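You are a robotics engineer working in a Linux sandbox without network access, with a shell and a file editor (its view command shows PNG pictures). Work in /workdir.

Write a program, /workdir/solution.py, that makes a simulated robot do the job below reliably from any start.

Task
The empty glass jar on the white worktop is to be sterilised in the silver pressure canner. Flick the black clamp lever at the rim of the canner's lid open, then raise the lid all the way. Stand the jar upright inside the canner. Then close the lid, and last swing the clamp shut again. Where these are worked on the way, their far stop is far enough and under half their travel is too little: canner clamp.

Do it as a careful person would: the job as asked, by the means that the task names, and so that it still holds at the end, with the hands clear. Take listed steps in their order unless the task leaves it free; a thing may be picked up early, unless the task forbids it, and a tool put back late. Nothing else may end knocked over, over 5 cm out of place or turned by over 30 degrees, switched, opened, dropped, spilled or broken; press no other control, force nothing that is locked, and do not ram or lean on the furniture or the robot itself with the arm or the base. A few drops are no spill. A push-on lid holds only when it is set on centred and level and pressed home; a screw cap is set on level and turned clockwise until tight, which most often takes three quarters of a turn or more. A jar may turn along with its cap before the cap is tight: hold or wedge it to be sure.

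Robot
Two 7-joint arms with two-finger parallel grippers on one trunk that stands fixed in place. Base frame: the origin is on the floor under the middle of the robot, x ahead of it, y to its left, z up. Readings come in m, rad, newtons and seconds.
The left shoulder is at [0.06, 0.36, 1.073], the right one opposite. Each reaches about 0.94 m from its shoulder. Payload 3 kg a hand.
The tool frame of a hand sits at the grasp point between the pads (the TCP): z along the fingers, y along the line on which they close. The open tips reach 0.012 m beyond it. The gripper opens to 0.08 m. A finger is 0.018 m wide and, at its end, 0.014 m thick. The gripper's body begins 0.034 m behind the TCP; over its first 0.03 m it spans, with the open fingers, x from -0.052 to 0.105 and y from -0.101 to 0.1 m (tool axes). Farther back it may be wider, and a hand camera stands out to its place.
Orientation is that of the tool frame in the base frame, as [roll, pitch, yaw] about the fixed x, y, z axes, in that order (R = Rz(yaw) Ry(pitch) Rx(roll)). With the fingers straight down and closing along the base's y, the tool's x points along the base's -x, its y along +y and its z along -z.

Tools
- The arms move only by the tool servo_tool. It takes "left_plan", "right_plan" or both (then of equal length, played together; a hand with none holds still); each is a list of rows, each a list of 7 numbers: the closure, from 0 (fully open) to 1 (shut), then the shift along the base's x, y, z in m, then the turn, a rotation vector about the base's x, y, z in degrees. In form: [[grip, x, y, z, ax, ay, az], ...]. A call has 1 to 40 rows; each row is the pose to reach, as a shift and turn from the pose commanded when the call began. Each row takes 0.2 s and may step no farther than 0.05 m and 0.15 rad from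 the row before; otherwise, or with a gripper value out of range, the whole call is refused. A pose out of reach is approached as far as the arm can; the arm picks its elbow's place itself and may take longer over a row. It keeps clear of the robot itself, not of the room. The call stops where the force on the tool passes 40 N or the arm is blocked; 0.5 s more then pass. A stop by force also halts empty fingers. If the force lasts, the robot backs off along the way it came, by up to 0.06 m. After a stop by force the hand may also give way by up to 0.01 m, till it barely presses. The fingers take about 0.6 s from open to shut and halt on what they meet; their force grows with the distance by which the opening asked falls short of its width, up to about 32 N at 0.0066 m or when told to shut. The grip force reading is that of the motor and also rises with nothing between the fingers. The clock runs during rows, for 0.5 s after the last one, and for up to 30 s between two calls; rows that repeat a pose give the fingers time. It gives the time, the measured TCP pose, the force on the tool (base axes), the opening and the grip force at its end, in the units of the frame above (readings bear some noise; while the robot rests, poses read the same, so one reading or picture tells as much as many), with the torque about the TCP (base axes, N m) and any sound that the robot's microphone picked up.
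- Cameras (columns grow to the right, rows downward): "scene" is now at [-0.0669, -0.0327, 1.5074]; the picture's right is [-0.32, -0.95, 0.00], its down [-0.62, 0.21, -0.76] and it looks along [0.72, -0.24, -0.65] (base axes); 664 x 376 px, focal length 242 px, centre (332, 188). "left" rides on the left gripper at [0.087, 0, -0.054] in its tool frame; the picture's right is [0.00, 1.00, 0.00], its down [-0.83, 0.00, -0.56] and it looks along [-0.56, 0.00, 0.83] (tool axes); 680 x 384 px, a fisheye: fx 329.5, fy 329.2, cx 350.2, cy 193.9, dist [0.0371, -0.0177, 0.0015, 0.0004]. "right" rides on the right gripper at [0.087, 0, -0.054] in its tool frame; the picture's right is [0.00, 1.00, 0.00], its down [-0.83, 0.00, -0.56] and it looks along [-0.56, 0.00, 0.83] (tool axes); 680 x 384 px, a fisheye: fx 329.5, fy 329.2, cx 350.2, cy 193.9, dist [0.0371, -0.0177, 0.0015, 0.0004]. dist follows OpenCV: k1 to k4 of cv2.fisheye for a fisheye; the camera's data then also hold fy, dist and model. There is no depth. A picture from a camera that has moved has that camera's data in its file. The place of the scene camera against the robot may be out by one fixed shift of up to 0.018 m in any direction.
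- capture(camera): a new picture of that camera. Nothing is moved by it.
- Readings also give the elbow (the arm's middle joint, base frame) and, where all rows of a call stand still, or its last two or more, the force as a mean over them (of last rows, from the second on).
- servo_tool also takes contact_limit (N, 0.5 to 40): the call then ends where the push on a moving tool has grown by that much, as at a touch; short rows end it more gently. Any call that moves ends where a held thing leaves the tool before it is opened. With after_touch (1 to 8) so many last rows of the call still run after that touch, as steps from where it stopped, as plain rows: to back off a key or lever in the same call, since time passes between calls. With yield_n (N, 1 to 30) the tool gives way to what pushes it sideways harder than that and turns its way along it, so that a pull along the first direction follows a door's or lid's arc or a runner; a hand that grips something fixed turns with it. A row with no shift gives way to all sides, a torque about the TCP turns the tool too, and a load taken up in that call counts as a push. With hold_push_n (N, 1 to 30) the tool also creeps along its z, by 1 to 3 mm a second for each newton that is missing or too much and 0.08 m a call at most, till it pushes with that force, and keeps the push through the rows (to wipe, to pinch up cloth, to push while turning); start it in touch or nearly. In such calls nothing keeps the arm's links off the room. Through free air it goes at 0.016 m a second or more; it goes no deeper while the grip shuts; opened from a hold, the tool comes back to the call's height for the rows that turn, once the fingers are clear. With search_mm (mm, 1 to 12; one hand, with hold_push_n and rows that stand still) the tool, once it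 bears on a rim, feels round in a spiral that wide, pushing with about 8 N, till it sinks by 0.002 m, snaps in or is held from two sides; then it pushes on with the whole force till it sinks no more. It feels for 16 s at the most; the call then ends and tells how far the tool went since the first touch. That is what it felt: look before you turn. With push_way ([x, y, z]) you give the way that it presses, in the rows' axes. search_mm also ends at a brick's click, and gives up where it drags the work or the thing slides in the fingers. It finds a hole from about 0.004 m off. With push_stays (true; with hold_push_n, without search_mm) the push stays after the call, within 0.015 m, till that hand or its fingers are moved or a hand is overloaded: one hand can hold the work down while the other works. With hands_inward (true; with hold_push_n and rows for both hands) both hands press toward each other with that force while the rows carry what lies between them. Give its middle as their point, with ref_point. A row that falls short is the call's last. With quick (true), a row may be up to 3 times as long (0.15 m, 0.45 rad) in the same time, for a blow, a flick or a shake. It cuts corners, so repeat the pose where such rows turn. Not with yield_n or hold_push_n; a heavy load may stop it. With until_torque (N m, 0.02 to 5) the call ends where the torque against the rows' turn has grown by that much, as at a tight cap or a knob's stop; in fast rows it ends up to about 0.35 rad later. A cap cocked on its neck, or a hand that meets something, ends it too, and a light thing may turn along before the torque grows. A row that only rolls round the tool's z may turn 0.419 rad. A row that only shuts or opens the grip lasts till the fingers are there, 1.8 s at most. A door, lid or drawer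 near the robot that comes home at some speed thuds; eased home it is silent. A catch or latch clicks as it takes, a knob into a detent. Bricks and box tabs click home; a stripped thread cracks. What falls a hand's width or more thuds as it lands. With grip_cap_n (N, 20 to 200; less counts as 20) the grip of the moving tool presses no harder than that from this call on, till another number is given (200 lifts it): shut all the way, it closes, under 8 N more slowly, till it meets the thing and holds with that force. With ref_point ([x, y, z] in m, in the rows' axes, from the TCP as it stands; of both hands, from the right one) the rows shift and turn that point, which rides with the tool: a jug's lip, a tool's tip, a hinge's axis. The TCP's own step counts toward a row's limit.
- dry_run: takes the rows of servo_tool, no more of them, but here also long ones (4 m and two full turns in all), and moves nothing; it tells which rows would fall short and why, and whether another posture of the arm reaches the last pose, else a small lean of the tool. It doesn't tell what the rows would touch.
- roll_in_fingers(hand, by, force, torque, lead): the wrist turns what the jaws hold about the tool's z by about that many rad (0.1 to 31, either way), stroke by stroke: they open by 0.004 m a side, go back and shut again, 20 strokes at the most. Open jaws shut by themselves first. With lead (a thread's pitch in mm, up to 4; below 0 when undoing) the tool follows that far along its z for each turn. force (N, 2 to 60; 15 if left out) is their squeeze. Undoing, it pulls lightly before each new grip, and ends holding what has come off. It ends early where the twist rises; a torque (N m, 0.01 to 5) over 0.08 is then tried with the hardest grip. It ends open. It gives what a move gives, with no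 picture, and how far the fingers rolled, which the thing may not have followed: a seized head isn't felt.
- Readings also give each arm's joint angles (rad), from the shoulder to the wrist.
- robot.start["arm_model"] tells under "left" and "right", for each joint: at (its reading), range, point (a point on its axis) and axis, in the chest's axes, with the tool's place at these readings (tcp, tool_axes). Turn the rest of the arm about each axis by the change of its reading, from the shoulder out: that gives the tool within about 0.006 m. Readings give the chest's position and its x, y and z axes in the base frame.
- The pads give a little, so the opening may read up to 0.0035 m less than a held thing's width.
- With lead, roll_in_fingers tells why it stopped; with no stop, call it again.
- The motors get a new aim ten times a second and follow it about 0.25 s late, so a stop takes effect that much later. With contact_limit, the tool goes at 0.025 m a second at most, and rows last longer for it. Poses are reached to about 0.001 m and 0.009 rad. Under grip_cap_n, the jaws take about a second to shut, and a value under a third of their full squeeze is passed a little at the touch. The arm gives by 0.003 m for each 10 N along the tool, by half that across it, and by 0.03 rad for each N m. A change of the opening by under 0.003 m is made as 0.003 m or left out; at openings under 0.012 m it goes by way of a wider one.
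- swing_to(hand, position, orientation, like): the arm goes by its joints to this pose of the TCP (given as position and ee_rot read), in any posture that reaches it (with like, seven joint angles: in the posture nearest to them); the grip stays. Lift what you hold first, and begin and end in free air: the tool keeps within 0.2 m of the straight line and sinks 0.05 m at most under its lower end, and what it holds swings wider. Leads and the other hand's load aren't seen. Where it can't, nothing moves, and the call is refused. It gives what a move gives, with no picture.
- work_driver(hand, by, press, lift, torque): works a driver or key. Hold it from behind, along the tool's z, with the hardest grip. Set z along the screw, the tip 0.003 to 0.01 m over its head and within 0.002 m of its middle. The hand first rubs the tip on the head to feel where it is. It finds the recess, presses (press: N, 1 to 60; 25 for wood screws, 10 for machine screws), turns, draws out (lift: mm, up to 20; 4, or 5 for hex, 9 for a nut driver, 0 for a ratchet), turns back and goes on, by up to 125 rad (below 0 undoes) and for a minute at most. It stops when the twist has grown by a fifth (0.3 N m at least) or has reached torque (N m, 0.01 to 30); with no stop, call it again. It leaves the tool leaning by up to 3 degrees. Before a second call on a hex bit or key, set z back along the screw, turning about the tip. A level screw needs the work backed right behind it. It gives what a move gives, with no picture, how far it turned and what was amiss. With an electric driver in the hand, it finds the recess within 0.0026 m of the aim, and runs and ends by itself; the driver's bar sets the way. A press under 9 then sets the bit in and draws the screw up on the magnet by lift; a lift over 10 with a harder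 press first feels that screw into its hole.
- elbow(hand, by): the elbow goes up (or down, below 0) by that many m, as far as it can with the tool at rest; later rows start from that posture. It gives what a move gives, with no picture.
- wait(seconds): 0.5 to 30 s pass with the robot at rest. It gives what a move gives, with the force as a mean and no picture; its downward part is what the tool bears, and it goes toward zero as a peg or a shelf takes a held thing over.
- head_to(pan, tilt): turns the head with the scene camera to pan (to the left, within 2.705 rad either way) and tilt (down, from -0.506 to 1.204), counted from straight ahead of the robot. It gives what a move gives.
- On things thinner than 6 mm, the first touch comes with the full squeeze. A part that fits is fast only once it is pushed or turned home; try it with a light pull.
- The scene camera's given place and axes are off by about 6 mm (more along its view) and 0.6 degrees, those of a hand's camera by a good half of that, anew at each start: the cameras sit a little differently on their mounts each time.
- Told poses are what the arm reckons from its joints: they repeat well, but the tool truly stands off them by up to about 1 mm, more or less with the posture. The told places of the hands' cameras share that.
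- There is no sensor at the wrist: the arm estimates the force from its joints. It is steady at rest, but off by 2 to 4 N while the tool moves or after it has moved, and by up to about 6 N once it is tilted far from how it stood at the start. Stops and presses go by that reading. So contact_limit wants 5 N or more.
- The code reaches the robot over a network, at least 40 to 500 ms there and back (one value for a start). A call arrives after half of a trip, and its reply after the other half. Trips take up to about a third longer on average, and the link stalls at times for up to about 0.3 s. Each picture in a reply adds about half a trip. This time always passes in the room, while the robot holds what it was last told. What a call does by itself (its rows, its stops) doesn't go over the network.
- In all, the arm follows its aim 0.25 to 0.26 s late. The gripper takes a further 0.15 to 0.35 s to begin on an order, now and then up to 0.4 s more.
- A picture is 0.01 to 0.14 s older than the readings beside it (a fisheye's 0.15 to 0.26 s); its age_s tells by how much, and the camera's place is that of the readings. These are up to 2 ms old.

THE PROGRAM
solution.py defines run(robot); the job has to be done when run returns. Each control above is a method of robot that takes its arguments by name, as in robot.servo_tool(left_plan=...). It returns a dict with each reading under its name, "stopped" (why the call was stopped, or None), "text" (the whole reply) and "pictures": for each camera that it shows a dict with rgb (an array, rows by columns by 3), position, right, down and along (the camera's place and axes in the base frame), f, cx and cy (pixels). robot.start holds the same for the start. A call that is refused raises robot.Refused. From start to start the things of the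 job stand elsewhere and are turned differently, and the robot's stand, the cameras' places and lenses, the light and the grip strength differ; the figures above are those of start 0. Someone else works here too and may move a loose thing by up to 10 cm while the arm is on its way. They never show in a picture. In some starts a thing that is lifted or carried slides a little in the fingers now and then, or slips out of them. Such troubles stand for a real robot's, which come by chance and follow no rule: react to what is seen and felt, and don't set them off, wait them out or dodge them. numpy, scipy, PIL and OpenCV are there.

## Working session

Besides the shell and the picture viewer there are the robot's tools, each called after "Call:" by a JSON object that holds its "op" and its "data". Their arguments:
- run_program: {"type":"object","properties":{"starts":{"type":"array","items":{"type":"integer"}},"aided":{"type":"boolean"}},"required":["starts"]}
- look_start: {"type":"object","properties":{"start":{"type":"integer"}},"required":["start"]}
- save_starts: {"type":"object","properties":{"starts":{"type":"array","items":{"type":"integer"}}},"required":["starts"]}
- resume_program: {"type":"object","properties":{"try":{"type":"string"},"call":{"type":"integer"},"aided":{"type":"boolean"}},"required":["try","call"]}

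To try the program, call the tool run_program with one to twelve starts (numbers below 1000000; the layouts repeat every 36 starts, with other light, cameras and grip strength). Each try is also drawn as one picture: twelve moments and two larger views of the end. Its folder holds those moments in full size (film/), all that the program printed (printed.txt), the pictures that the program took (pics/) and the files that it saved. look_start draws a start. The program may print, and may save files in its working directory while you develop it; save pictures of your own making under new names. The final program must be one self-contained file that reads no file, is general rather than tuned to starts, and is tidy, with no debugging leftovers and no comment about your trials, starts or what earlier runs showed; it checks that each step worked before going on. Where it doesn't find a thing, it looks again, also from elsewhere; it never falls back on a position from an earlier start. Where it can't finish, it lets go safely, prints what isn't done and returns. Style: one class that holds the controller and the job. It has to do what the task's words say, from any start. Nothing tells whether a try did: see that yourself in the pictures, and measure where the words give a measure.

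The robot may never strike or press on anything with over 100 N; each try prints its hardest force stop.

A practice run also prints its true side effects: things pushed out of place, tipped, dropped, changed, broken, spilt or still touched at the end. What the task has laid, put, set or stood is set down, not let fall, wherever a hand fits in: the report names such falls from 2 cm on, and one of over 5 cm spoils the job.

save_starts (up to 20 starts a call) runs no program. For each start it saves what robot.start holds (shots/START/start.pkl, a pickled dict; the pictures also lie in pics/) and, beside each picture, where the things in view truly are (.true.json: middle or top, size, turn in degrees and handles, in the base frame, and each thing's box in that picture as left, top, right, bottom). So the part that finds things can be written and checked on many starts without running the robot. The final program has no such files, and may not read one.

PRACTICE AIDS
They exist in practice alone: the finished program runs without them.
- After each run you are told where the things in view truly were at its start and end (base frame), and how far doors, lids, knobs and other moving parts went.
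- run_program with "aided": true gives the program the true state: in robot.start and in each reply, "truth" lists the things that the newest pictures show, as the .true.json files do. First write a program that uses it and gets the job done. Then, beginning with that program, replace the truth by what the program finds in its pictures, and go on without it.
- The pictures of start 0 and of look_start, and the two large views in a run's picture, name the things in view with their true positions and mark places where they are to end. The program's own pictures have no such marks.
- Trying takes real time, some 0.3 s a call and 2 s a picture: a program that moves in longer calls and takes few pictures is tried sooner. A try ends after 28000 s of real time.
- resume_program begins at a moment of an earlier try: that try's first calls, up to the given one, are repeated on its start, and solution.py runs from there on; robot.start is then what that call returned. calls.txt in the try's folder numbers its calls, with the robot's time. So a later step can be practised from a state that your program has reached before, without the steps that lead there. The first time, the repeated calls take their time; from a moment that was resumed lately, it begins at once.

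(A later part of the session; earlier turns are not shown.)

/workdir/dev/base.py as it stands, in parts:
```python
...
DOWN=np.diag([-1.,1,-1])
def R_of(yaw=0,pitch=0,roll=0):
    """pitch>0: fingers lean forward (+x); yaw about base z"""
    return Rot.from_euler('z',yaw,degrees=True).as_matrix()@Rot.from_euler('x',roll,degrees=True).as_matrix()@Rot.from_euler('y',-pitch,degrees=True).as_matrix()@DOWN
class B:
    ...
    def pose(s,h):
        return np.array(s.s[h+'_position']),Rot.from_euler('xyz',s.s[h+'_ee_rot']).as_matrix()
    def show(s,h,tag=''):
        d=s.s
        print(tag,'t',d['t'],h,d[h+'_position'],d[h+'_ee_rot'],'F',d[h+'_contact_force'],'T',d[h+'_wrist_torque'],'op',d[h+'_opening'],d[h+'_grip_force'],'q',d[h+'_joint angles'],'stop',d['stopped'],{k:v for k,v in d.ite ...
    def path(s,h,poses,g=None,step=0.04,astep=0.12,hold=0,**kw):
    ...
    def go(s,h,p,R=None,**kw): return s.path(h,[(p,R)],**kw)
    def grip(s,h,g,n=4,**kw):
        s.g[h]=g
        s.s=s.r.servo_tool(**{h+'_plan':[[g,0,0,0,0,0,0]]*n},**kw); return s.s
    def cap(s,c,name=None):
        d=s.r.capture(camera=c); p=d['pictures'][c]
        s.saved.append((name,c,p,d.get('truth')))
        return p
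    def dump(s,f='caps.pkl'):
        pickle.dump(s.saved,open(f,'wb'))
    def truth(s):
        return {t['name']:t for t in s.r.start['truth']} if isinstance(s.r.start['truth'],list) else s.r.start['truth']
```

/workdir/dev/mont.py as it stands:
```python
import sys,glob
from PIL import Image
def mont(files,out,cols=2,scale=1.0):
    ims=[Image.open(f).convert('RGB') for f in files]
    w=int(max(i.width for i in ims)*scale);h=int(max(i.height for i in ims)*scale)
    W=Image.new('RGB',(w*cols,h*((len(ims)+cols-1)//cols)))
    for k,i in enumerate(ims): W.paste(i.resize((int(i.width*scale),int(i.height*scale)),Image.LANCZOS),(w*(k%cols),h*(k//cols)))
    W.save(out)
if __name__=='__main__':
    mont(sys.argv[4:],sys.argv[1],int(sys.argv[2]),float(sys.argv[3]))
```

View /workdir/pics/m.png

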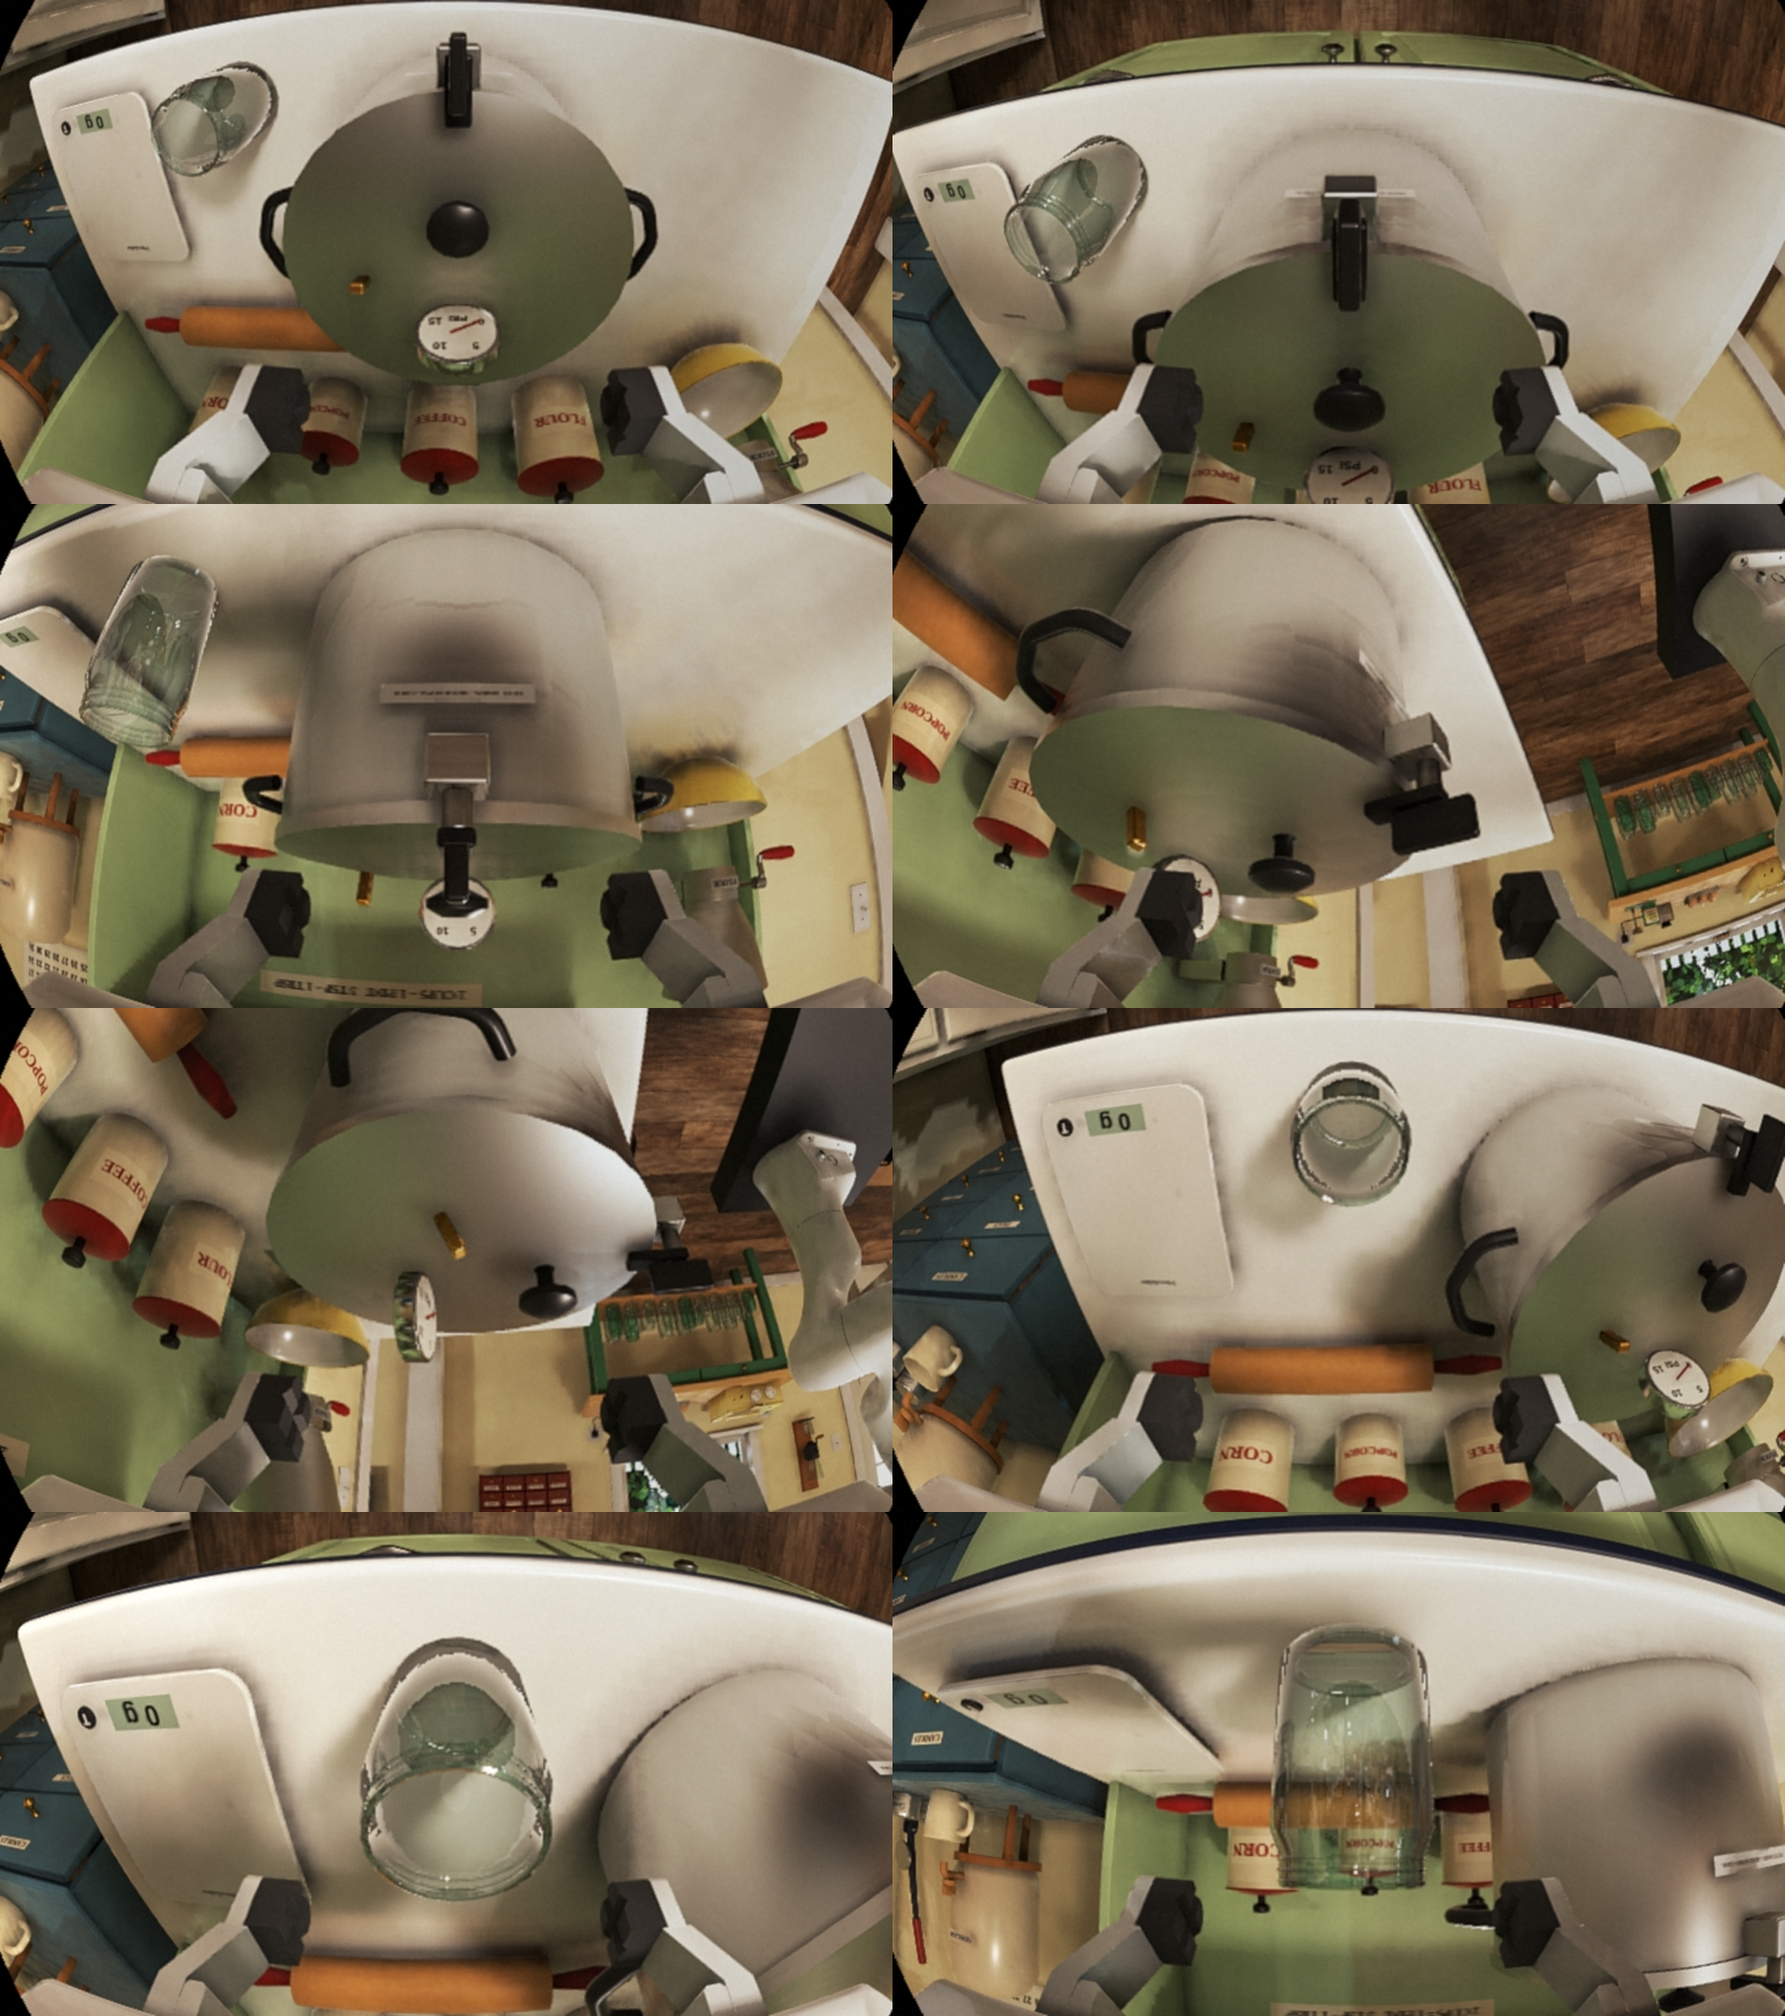

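```bash
cd /workdir; cat > dev/cam.py <<'E'
import numpy as np, cv2, pickle, json
from PIL import Image
def loadpic(png):
    d=json.load(open(png[:-4]+'.json')); d={k:(np.array(v) if isinstance(v,list) else v) for k,v in d.items()}
    d['rgb']=np.array(Image.open(png).convert('RGB')); return d
def proj(p,P):
    P=np.asarray(P,float)-p['position']
    x,y,z=P@p['right'],P@p['down'],P@p['along']
    if 'dist' in p:
        r=np.hypot(x,y)+1e-12; th=np.arctan2(r,z); k=p['dist']
        td=th*(1+k[0]*th**2+k[1]*th**4+k[2]*th**6+k[3]*th**8)
        return np.stack([p['cx']+p['f']*td*x/r,p['cy']+p['fy']*td*y/r],-1)
    return np.stack([p['cx']+p['f']*x/z,p['cy']+p['f']*y/z],-1)
def ray(p,uv):
    uv=np.asarray(uv,float)
    a=(uv[...,0]-p['cx'])/p['f']; b=(uv[...,1]-p['cy'])/p.get('fy',p['f'])
    if 'dist' in p:
        td=np.hypot(a,b)+1e-12; th=td.copy(); k=p['dist']
        for _ in range(8): th=td/(1+k[0]*th**2+k[1]*th**4+k[2]*th**6+k[3]*th**8)
        x,y,z=np.sin(th)*a/td,np.sin(th)*b/td,np.cos(th)
    else:
        n=np.sqrt(a*a+b*b+1); x,y,z=a/n,b/n,1/n
    return x[...,None]*p['right']+y[...,None]*p['down']+z[...,None]*p['along']
def ortho(p,origin,u,v,ext,res):
    """picture of plane origin+a*u+b*v ; rows b descending"""
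    a=np.arange(ext[0],ext[1],res); b=np.arange(ext[3],ext[2],-res)
    A,Bb=np.meshgrid(a,b)
    uv=proj(p,np.array(origin)+A[...,None]*np.array(u)+Bb[...,None]*np.array(v)).astype(np.float32)
    return cv2.remap(p['rgb'],uv[...,0],uv[...,1],cv2.INTER_CUBIC)
def grid(im,ext,res,step=0.01):
    im=im.copy(); o=im.copy()
    for a in np.arange(np.ceil(ext[0]/step),ext[1]/step):
        x=int(round((a*step-ext[0])/res)); cv2.line(o,(x,0),(x,im.shape[0]),(255,0,255),1)
        if a%2==0: cv2.putText(im,f'{a*step:.2f}',(x-12,12),0,0.35,(255,255,0),1)
    for b in np.arange(np.ceil(ext[2]/step),ext[3]/step):
        y=int(round((ext[3]-b*step)/res)); cv2.line(o,(0,y),(im.shape[1],y),(255,0,255),1)
        if b%2==0: cv2.putText(im,f'{b*step:.2f}',(0,y+4),0,0.35,(255,255,0),1)
    return cv2.addWeighted(im,0.75,o,0.25,0)
E
cat > dev/t1.py <<'E'
import sys; sys.path.insert(0,'dev')
from cam import *
P=lambda n: loadpic(f'runs/004_start0/pics/{n:03d}_right.png')
g=lambda im:(255*(im/255.)**0.6).astype(np.uint8)
ims=[]
ext=(-0.18,0.08,1.04,1.16);res=0.0003
for n in (10,13):
    ims.append(grid(g(ortho(P(n),[0.6,0.04,0],[1,0,0],[0,0,1],ext,res)),ext,res))
ext2=(-0.18,0.08,-0.04,0.04)
for n,z in ((3,1.113),(6,1.113)):
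    ims.append(grid(g(ortho(P(n),[0.6,0.04,z],[1,0,0],[0,1,0],ext2,res)),ext2,res))
a=np.vstack(ims)
ext=(-0.06,0.06,0.88,1.05)
b=grid(g(ortho(P(20),[0.519,-0.175,0],[0,-1,0],[0,0,1],ext,0.0003)),ext,0.0003)
ext=(-0.06,0.06,-0.06,0.06)
c=grid(g(ortho(P(18),[0.519,-0.175,1.018],[0,-1,0],[1,0,0],ext,0.0003)),ext,0.0003)
r=np.vstack([b,c]); r=np.vstack([r,np.zeros((a.shape[0]-r.shape[0],r.shape[1],3),np.uint8)])
Image.fromarray(np.hstack([a,r])).save('pics/m.png')
E
python3 dev/t1.py
python3 - <<'E'
import json
for s in range(36):
    th={}
    for c in ['scene','left','right']:
        for t in json.load(open(f'/workdir/shots/{s}/pics/000_{c}.true.json'))['things']: th[t['name']]=t
    l=th['canner lid']['centre']; j=th['cream jar']['centre']
    for k,dy in (('baking dresser left door',0),('baking dresser right door',0.706)):
        if k in th:
            p=th[k]['pivot']; print(s,'door x-Cx %.3f'%(p[0]-l[0]),'Cy-cab %.3f'%(l[1]-p[1]-dy),'jar',round(j[0]-p[0],3),round(j[1]-p[1]-dy,3)); break
E
```

```text
1 door x-Cx 0.182 Cy-cab 0.029 jar -0.268 -0.446
2 door x-Cx 0.182 Cy-cab -0.220 jar -0.164 -0.456
3 door x-Cx 0.227 Cy-cab -0.128 jar -0.305 -0.381
4 door x-Cx 0.233 Cy-cab -0.128 jar -0.169 -0.457
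5 door x-Cx 0.182 Cy-cab -0.173 jar -0.235 -0.443
7 door x-Cx 0.182 Cy-cab -0.162 jar -0.099 -0.445
8 door x-Cx 0.182 Cy-cab -0.204 jar -0.202 -0.455
15 door x-Cx 0.182 Cy-cab -0.229 jar -0.228 -0.456
18 door x-Cx 0.182 Cy-cab -0.222 jar -0.185 -0.456
20 door x-Cx 0.182 Cy-cab 0.048 jar -0.232 -0.395
21 door x-Cx 0.182 Cy-cab -0.191 jar -0.216 -0.415
22 door x-Cx 0.182 Cy-cab -0.231 jar -0.206 -0.444
24 door x-Cx 0.182 Cy-cab -0.044 jar -0.256 -0.304
29 door x-Cx 0.182 Cy-cab -0.074 jar -0.253 -0.425
30 door x-Cx 0.182 Cy-cab -0.191 jar -0.312 -0.404
33 door x-Cx 0.182 Cy-cab -0.189 jar -0.111 -0.419
```

View /workdir/pics/m.png

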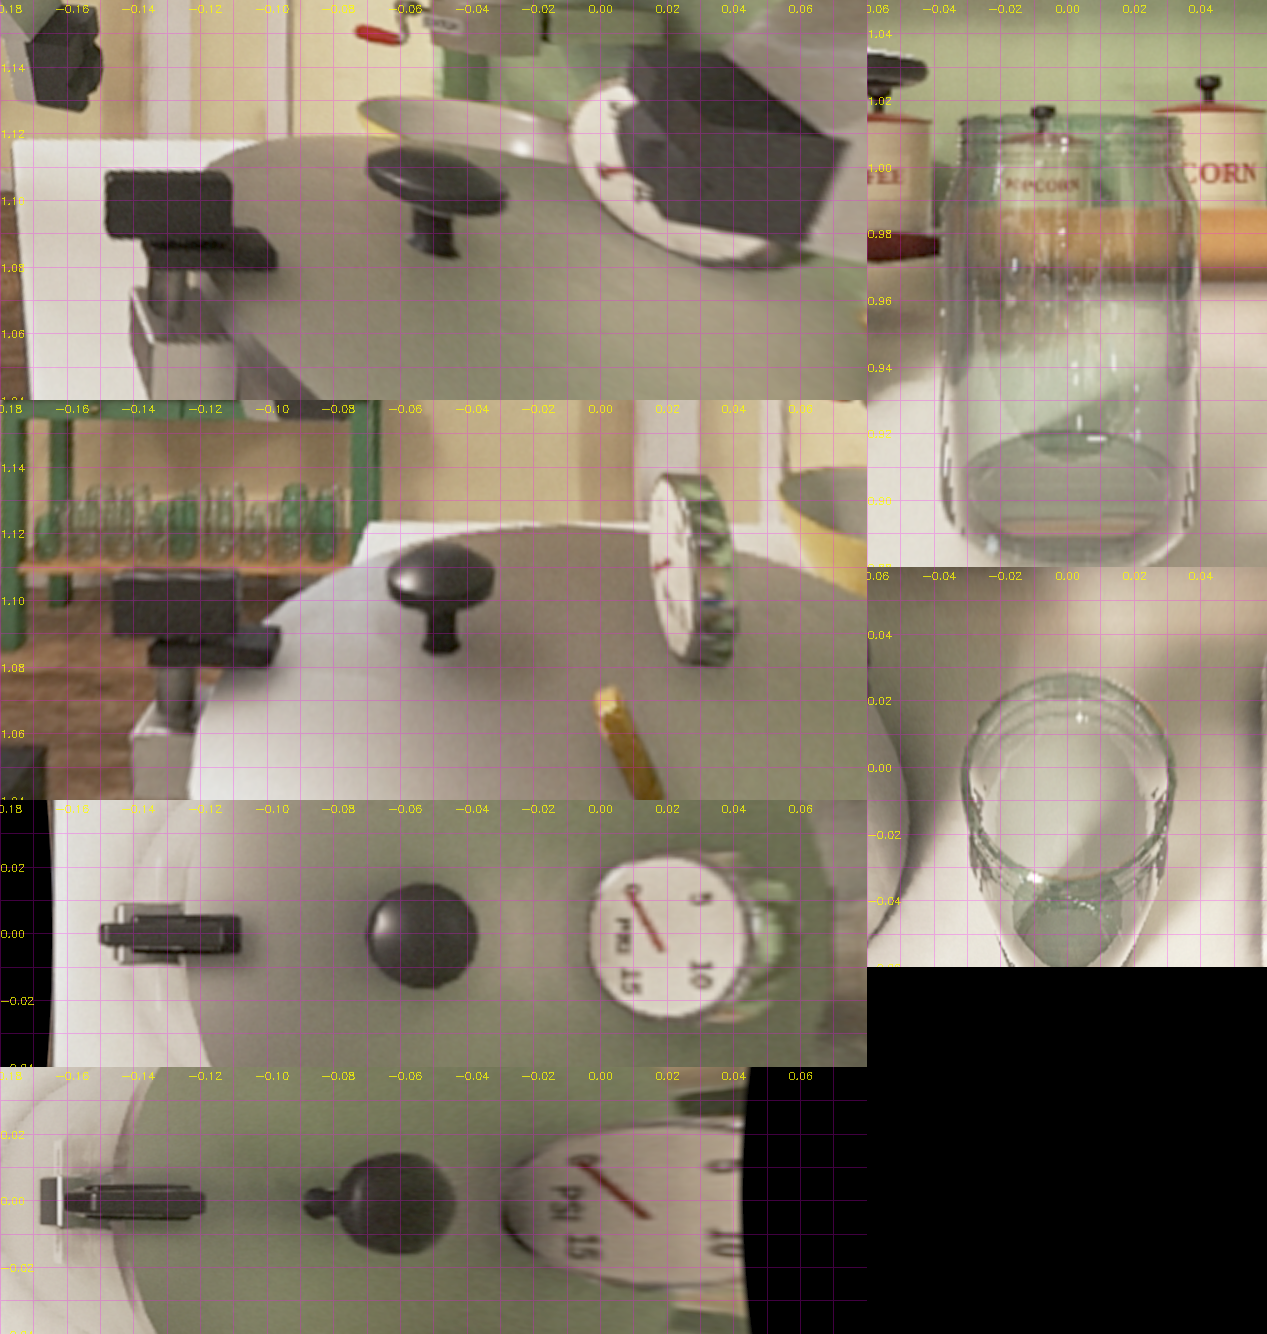

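```bash
cd /workdir; cat > dev/e2.py <<'E'
def Ry(a): return Rot.from_euler('y',a,degrees=True).as_matrix()
def run(robot):
    b=B(robot); T=b.truth()
    C=np.array(T['canner lid']['centre']); C[2]=0
    h='left'
    b.go('right',[0.33,-0.36,1.35],DOWN)
    W=C+[-0.131,0,1.104]
    b.path(h,[(W+[0,0,0.1],R_of(-45)),(W+[0,0,0.04],R_of(0))],g=0.5); b.show(h,'above')
    print(robot.dry_run(left_plan=[[0,0.5,0,0,0,0,0],[0,0.1,0,0,0,0,0]]))
    b.go(h,W,R_of(0),hold=1); b.show(h,'down')
    b.grip(h,1,grip_cap_n=20); b.show(h,'grip')
    for a in (15,30,60,80,88,92):
        b.go(h,W,R_of(a),hold=2); b.show(h,f'turn{a}')
    b.grip(h,0.5); b.show(h,'open')
    b.go(h,W+[0,0,0.06],R_of(90))
    K=C+[-0.05,0,1.107]
    b.path(h,[(K+[0,0,0.06],R_of(0))],g=0.2); b.cap(h)
    K=C+[-0.05,0,1.105]
    b.go(h,K,R_of(0),hold=2); b.show(h,'at knob'); b.cap(h)
    b.grip(h,1,grip_cap_n=200); b.show(h,'grip')
    H=C+[0.125,0,1.075]
    for a in (2,5,10,15,20,25,30):
        b.go(h,H+Ry(a)@(K-H),R_of(0),hold=2); b.show(h,f'lid{a}')
    b.cap(h); b.cap('scene')
    for a in (25,20,10,5):
        b.go(h,H+Ry(a)@(K-H),R_of(0),hold=2); b.show(h,f'lid{a}')
    b.grip(h,0.2); b.show(h,'open'); print(b.s['text'])
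    b.s=robot.wait(seconds=2); b.cap(h)
    print([t for t in b.saved[-1][3] if 'lid' in t['name']])
    b.go('right',[0.5,-0.2,1.25],R_of(75,55)); b.cap('right')
    b.dump()
E
cat dev/base.py dev/e2.py > solution.py
```

```text
(no output)
```

Call:
{"op": "run_program", "data": {"starts": [0], "aided": true}}

```text
start 0: the program ran to its end; ended at 50 s after 36 calls; force stops 0; side effects: none; picture: runs/005_start0/film.png
truly, at the start (base frame, m): canner clamp middle [0.473, 0.04, 1.094], turned to 0.0 degrees (shut 0.0, open 90.0); canner lid middle [0.6, 0.04, 1.08], turned to -0.0 degrees (shut 0.0, open 100.0); cream jar middle [0.519, -0.175, 0.959], turned -78.0 degrees
truly, at the end (base frame, m): canner clamp middle [0.467, 0.043, 1.094], turned to 90.0 degrees (shut 0.0, open 90.0); canner lid middle [0.599, 0.04, 1.08], turned to -0.0 degrees (shut 0.0, open 100.0); cream jar middle [0.519, -0.175, 0.959], turned -78.0 degrees; canner vent middle [0.594, -0.02, 1.1], turned to -0.0 degrees (shut 0.0, open 50.0); pressure canner middle [0.594, 0.04, 0.985], turned -89.0 degrees; paprika tin middle [0.857, -0.188, 1.391], turned -76.0 degrees; mustard tin middle [0.858, -0.262, 1.391], turned -88.0 degrees; allspice tin middle [0.859, -0.113, 1.391], turned -81.0 degrees; kitchen scale middle [0.6, -0.38, 0.909], turned -90.0 degrees; kitchen scale tare button middle [0.514, -0.435, 0.919], slid to -0.0 (shut 0.0, open 0.002); cloves tin middle [0.856, 0.032, 1.391], turned -102.0 degrees; rolling pin middle [0.81, -0.21, 0.928], turned 92.0 degrees; sage tin middle [0.857, -0.339, 1.391], turned -97.0 degrees; ginger tin middle [0.858, 0.106, 1.391], turned -76.0 degrees; nutmeg tin middle [0.856, -0.038, 1.391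], turned -98.0 degrees; cinnamon tin middle [0.859, 0.18, 1.391], turned -85.0 degrees
truly, parts that move: canner clamp turns from 0 (shut) to 90 (open) degrees: 0 at the start, 0 to 90 on the way, 90 at the end; canner lid turns from 0 (shut) to 100 (open) degrees: -0 at the start, -0 to 30 on the way, -0 at the end; canner vent turns from 0 (shut) to 50 (open) degrees: -0 at the start, -0 to -0 on the way, -0 at the end; baking right drawer slides from 0 (shut) to 345 (open) mm: 0 at the start, 0 to 0 on the way, 0 at the end; kitchen scale tare button slides from 0 (shut) to 2 (open) mm: -0 at the start, -0 to -0 on the way, -0 at the end
13, -0.16] op 0.0333 32.1 q [-0.456, 0.337, 1.185, 1.592, -0.312, 1.431, 0.756] stop None {}
lid30 t 37.1 left [0.589, 0.0404, 1.1882] [3.142, 0.003, -3.14] F [3.3, 1.7, -8.6] T [-0.02, 0.2, -0.15] op 0.0333 32.0 q [-0.415, 0.367, 1.162, 1.527, -0.339, 1.468, 0.759] stop None {}
lid25 t 38.5 left [0.5795, 0.04, 1.1771] [-3.139, 0.007, -3.136] F [3.7, 2.3, -5.7] T [0.04, -0.01, -0.05] op 0.0333 31.4 q [-0.457, 0.323, 1.182, 1.6, -0.305, 1.415, 0.756] stop None {}
lid20 t 39.7 left [0.5706, 0.0399, 1.1635] [-3.14, 0.0, -3.14] F [0.8, 3.6, -4.9] T [-0.05, 0.01, 0.07] op 0.0333 31.9 q [-0.49, 0.293, 1.196, 1.663, -0.276, 1.375, 0.747] stop None {}
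lid10 t 40.9 left [0.557, 0.0391, 1.1355] [3.141, 0.002, -3.141] F [1.4, 2.5, -1.8] T [-0.14, 0.15, 0.05] op 0.0333 32.2 q [-0.559, 0.257, 1.244, 1.777, -0.253, 1.288, 0.749] stop None {}
lid5 t 42.0 left [0.5517, 0.0392, 1.1199] [3.142, 0.002, 3.14] F [-2.7, 2.5, -1.4] T [-0.05, 0.05, 0.19] op 0.0333 32.2 q [-0.569, 0.244, 1.248, 1.826, -0.244, 1.246, 0.747] stop None {}
open t 43.8 left [0.5519, 0.039, 1.1211] [3.14, -0.007, 3.14] F [-1.0, -0.3, 0.1] T [0.07, 0.04, -0.04] op 0.0642 0.0 q [-0.562, 0.253, 1.243, 1.815, -0.248, 1.26, 0.749] stop None {}
t: 43.8
left_position: [0.5519, 0.039, 1.1211]
left_ee_rot: [3.14, -0.007, 3.14]
left_contact_force: [-1.0, -0.3, 0.1]
left_mean force: [-1.12, 0.3, -0.56]
left_wrist_torque: [0.07, 0.04, -0.04]
left_opening: 0.0642
left_grip_force: 0.0
left_joint angles: [-0.562, 0.253, 1.243, 1.815, -0.248, 1.26, 0.749]
left_elbow: [0.19, 0.3499, 1.3719]
right_position: [0.33, -0.3601, 1.3496]
right_ee_rot: [-3.142, 0.0, -3.141]
right_contact_force: [-1.1, -2.9, -1.8]
right_mean force: [-0.91, -2.86, -1.86]
right_wrist_torque: [0.44, -0.16, 0.03]
right_opening: 0.0801
right_grip_force: 0.1
right_joint angles: [0.445, -0.792, -0.213, 2.009, -0.161, 1.909, 0.241]
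right_elbow: [-0.084, -0.448, 1.3518]
left joints allow a turn about the tool's z of: [4.887, -1.396]
chest position: [-0.0001, -0.0, 1.0729]
chest axes: [[1.0, 0.0, 0.0], [0.0, 1.0, 0.0], [0.0, 0.0, 1.0]]
head pan, tilt: [-0.326, 0.714]
heard: thud
[{'name': 'canner lid', 'centre': [0.599, 0.04, 1.08], 'handles': [[0.548, 0.039, 1.11]], 'moves': 'turns', 'axis': [-0.01, 1.0, 0.0], 'pivot': [0.723, 0.041, 1.075], 'now': -0.0, 'shut_open': [0.0, 100.0]}, {'name': 'coffee lid', 'centre': [0.98, 0.015, 1.036], 'size': [0.108, 0.108, 0.044], 'yaw': 90.0, 'tilt': 0, 'foot_top_z': [1.014, 1.058], 'handles': [[0.98, 0.015, 1.052]]}]
```

```bash
cd /workdir; head -30 runs/005_start0/printed.txt | cut -c1-700; python3 dev/mont.py pics/m.png 2 1.2 $(ls runs/005_start0/pics/*.png | tail -6)
```

```text
above t 5.8 left [0.469, 0.0398, 1.1437] [3.14, 0.002, -3.14] F [-0.6, -0.5, 0.6] T [0.12, 0.18, 0.03] op 0.04 0.1 q [0.583, -0.129, 0.077, 2.03, 0.009, 1.241, 0.658] stop None {}
{'stopped': None, 'text': 'left hand would fall short: row 1, 2 (row 1: the arm is stretched; short by 0.229 m and 0.0 rad; another posture of the arm reaches the last pose)', 'left hand would fall short': 'row 1, 2 (row 1: the arm is stretched; short by 0.229 m and 0.0 rad; another posture of the arm reaches the last pose)', 'truth': [{'name': 'canner clamp', 'centre': [0.473, 0.04, 1.094], 'handles': [[0.469, 0.04, 1.103]], 'moves': 'turns', 'axis': [0.0, 0.0, 1.0], 'pivot': [0.469, 0.04, 1.079], 'now': 0.0, 'shut_open': [0.0, 90.0]}, {'name': 'canner lid', 'centre': [0.6, 0.04, 1.08], 'handles': [[0.55, 0.04, 1.11]], 'moves': 'turns', 'axis': [0.0, 1.0, 0.0], 'pivot': [0.725, 0.04, 1.075]
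down t 6.9 left [0.4691, 0.04, 1.1041] [3.14, 0.002, -3.141] F [-0.8, -0.7, 0.2] T [0.08, 0.03, -0.04] op 0.04 0.1 q [0.579, -0.108, 0.082, 2.108, 0.007, 1.141, 0.658] stop None {}
grip t 9.6 left [0.469, 0.0401, 1.1046] [-3.141, 0.002, -3.141] F [0.1, -1.5, -0.1] T [0.12, 0.15, -0.08] op 0.0081 19.2 q [0.579, -0.11, 0.082, 2.108, 0.009, 1.141, 0.658] stop None {}
turn15 t 11.2 left [0.469, 0.0401, 1.1046] [-3.142, 0.002, -2.888] F [-0.5, 0.0, 3.7] T [0.04, -0.01, -0.33] op 0.0081 19.4 q [0.565, -0.11, 0.096, 2.108, 0.01, 1.143, 0.909] stop None {}
turn30 t 12.8 left [0.469, 0.0401, 1.1046] [-3.138, -0.002, -2.623] F [0.2, -0.6, 5.1] T [0.19, 0.04, -0.37] op 0.0081 18.9 q [0.55, -0.11, 0.11, 2.11, 0.016, 1.14, 1.169] stop None {}
turn60 t 14.7 left [0.4689, 0.0402, 1.1046] [3.141, -0.002, -2.088] F [-0.3, 1.1, 5.8] T [0.14, 0.16, -0.31] op 0.0081 19.4 q [0.52, -0.11, 0.14, 2.108, 0.017, 1.143, 1.705] stop None {}
turn80 t 16.3 left [0.4689, 0.0402, 1.1046] [3.141, -0.002, -1.751] F [-0.2, 2.3, 7.0] T [0.16, 0.18, -0.24] op 0.0081 19.4 q [0.499, -0.11, 0.159, 2.108, 0.021, 1.141, 2.04] stop None {}
turn88 t 17.9 left [0.4689, 0.0399, 1.1045] [-3.141, 0.0, -1.603] F [-1.3, 3.4, 8.9] T [0.14, 0.16, -0.34] op 0.0081 19.2 q [-0.401, -0.209, 1.007, 2.103, 0.194, 1.159, 2.056] stop None {}
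turn92 t 19.1 left [0.4688, 0.0389, 1.1047] [-3.142, 0.0, -1.541] F [-3.3, -1.4, 11.1] T [0.2, 0.07, -0.44] op 0.0083 19.8 q [-0.576, -0.286, 1.154, 2.098, 0.284, 1.176, 2.051] stop None {}
open t 21.3 left [0.4688, 0.0389, 1.1047] [-3.142, 0.0, -1.539] F [-1.7, -1.0, 0.3] T [0.25, -0.05, -0.05] op 0.0403 0.0 q [-0.574, -0.286, 1.152, 2.098, 0.284, 1.178, 2.053] stop None {}
at knob t 27.1 left [0.5502, 0.0407, 1.1048] [-3.14, -0.002, 3.141] F [0.4, -0.4, 0.3] T [-0.02, 0.2, 0.0] op 0.0642 0.0 q [-0.562, 0.239, 1.229, 1.862, -0.237, 1.208, 0.744] stop None {}
grip t 29.0 left [0.5499, 0.0402, 1.1049] [-3.14, -0.002, 3.141] F [-0.7, -2.9, -0.4] T [0.11, 0.2, -0.03] op 0.0335 31.5 q [-0.562, 0.239, 1.229, 1.862, -0.237, 1.208, 0.744] stop None {}
lid2 t 30.1 left [0.5509, 0.0403, 1.1091] [-3.14, -0.007, -3.141] F [-0.2, -2.6, -4.6] T [-0.05, 0.29, -0.16] op 0.0333 32.8 q [-0.557, 0.241, 1.225, 1.848, -0.236, 1.223, 0.742] stop None {}
lid5 t 31.3 left [0.5537, 0.04, 1.1213] [3.14, 0.0, 3.141] F [-0.4, -1.3, -4.0] T [-0.1, 0.24, -0.05] op 0.0333 32.2 q [-0.55, 0.237, 1.222, 1.819, -0.237, 1.25, 0.738] stop None {}
lid10 t 32.5 left [0.5579, 0.0402, 1.1342] [3.14, 0.006, 3.142] F [0.3, -3.4, -4.3] T [0.17, 0.14, -0.05] op 0.0333 32.0 q [-0.56, 0.257, 1.246, 1.78, -0.26, 1.285, 0.747] stop None {}
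lid15 t 33.6 left [0.5645, 0.0405, 1.1495] [3.14, 0.009, -3.142] F [2.0, -2.4, -4.7] T [0.17, 0.21, -0.08] op 0.0333 31.8 q [-0.536, 0.274, 1.23, 1.724, -0.272, 1.326, 0.747] stop None {}
lid20 t 34.8 left [0.5711, 0.0405, 1.1625] [3.14, -0.005, 3.141] F [1.9, -0.2, -4.9] T [0.27, 0.1, -0.27] op 0.0333 32.0 q [-0.496, 0.307, 1.208, 1.658, -0.29, 1.384, 0.752] stop None {}
lid25 t 36.0 left [0.5791, 0.0405, 1.1756] [-3.142, -0.007, 3.141] F [1.8, 0.9, -7.5] T [0.19, 0.13, -0.16] op 0.0333 32.1 q [-0.456, 0.337, 1.185, 1.592, -0.312, 1.431, 0.756] stop None {}
lid30 t 37.1 left [0.589, 0.0404, 1.1882] [3.142, 0.003, -3.14] F [3.3, 1.7, -8.6] T [-0.02, 0.2, -0.15] op 0.0333 32.0 q [-0.415, 0.367, 1.162, 1.527, -0.339, 1.468, 0.759] stop None {}
lid25 t 38.5 left [0.5795, 0.04, 1.1771] [-3.139, 0.007, -3.136] F [3.7, 2.3, -5.7] T [0.04, -0.01, -0.05] op 0.0333 31.4 q [-0.457, 0.323, 1.182, 1.6, -0.305, 1.415, 0.756] stop None {}
lid20 t 39.7 left [0.5706, 0.0399, 1.1635] [-3.14, 0.0, -3.14] F [0.8, 3.6, -4.9] T [-0.05, 0.01, 0.07] op 0.0333 31.9 q [-0.49, 0.293, 1.196, 1.663, -0.276, 1.375, 0.747] stop None {}
lid10 t 40.9 left [0.557, 0.0391, 1.1355] [3.141, 0.002, -3.141] F [1.4, 2.5, -1.8] T [-0.14, 0.15, 0.05] op 0.0333 32.2 q [-0.559, 0.257, 1.244, 1.777, -0.253, 1.288, 0.749] stop None {}
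lid5 t 42.0 left [0.5517, 0.0392, 1.1199] [3.142, 0.002, 3.14] F [-2.7, 2.5, -1.4] T [-0.05, 0.05, 0.19] op 0.0333 32.2 q [-0.569, 0.244, 1.248, 1.826, -0.244, 1.246, 0.747] stop None {}
open t 43.8 left [0.5519, 0.039, 1.1211] [3.14, -0.007, 3.14] F [-1.0, -0.3, 0.1] T [0.07, 0.04, -0.04] op 0.0642 0.0 q [-0.562, 0.253, 1.243, 1.815, -0.248, 1.26, 0.749] stop None {}
t: 43.8
left_position: [0.5519, 0.039, 1.1211]
left_ee_rot: [3.14, -0.007, 3.14]
left_contact_force: [-1.0, -0.3, 0.1]
left_mean force: [-1.12, 0.3, -0.56]
```

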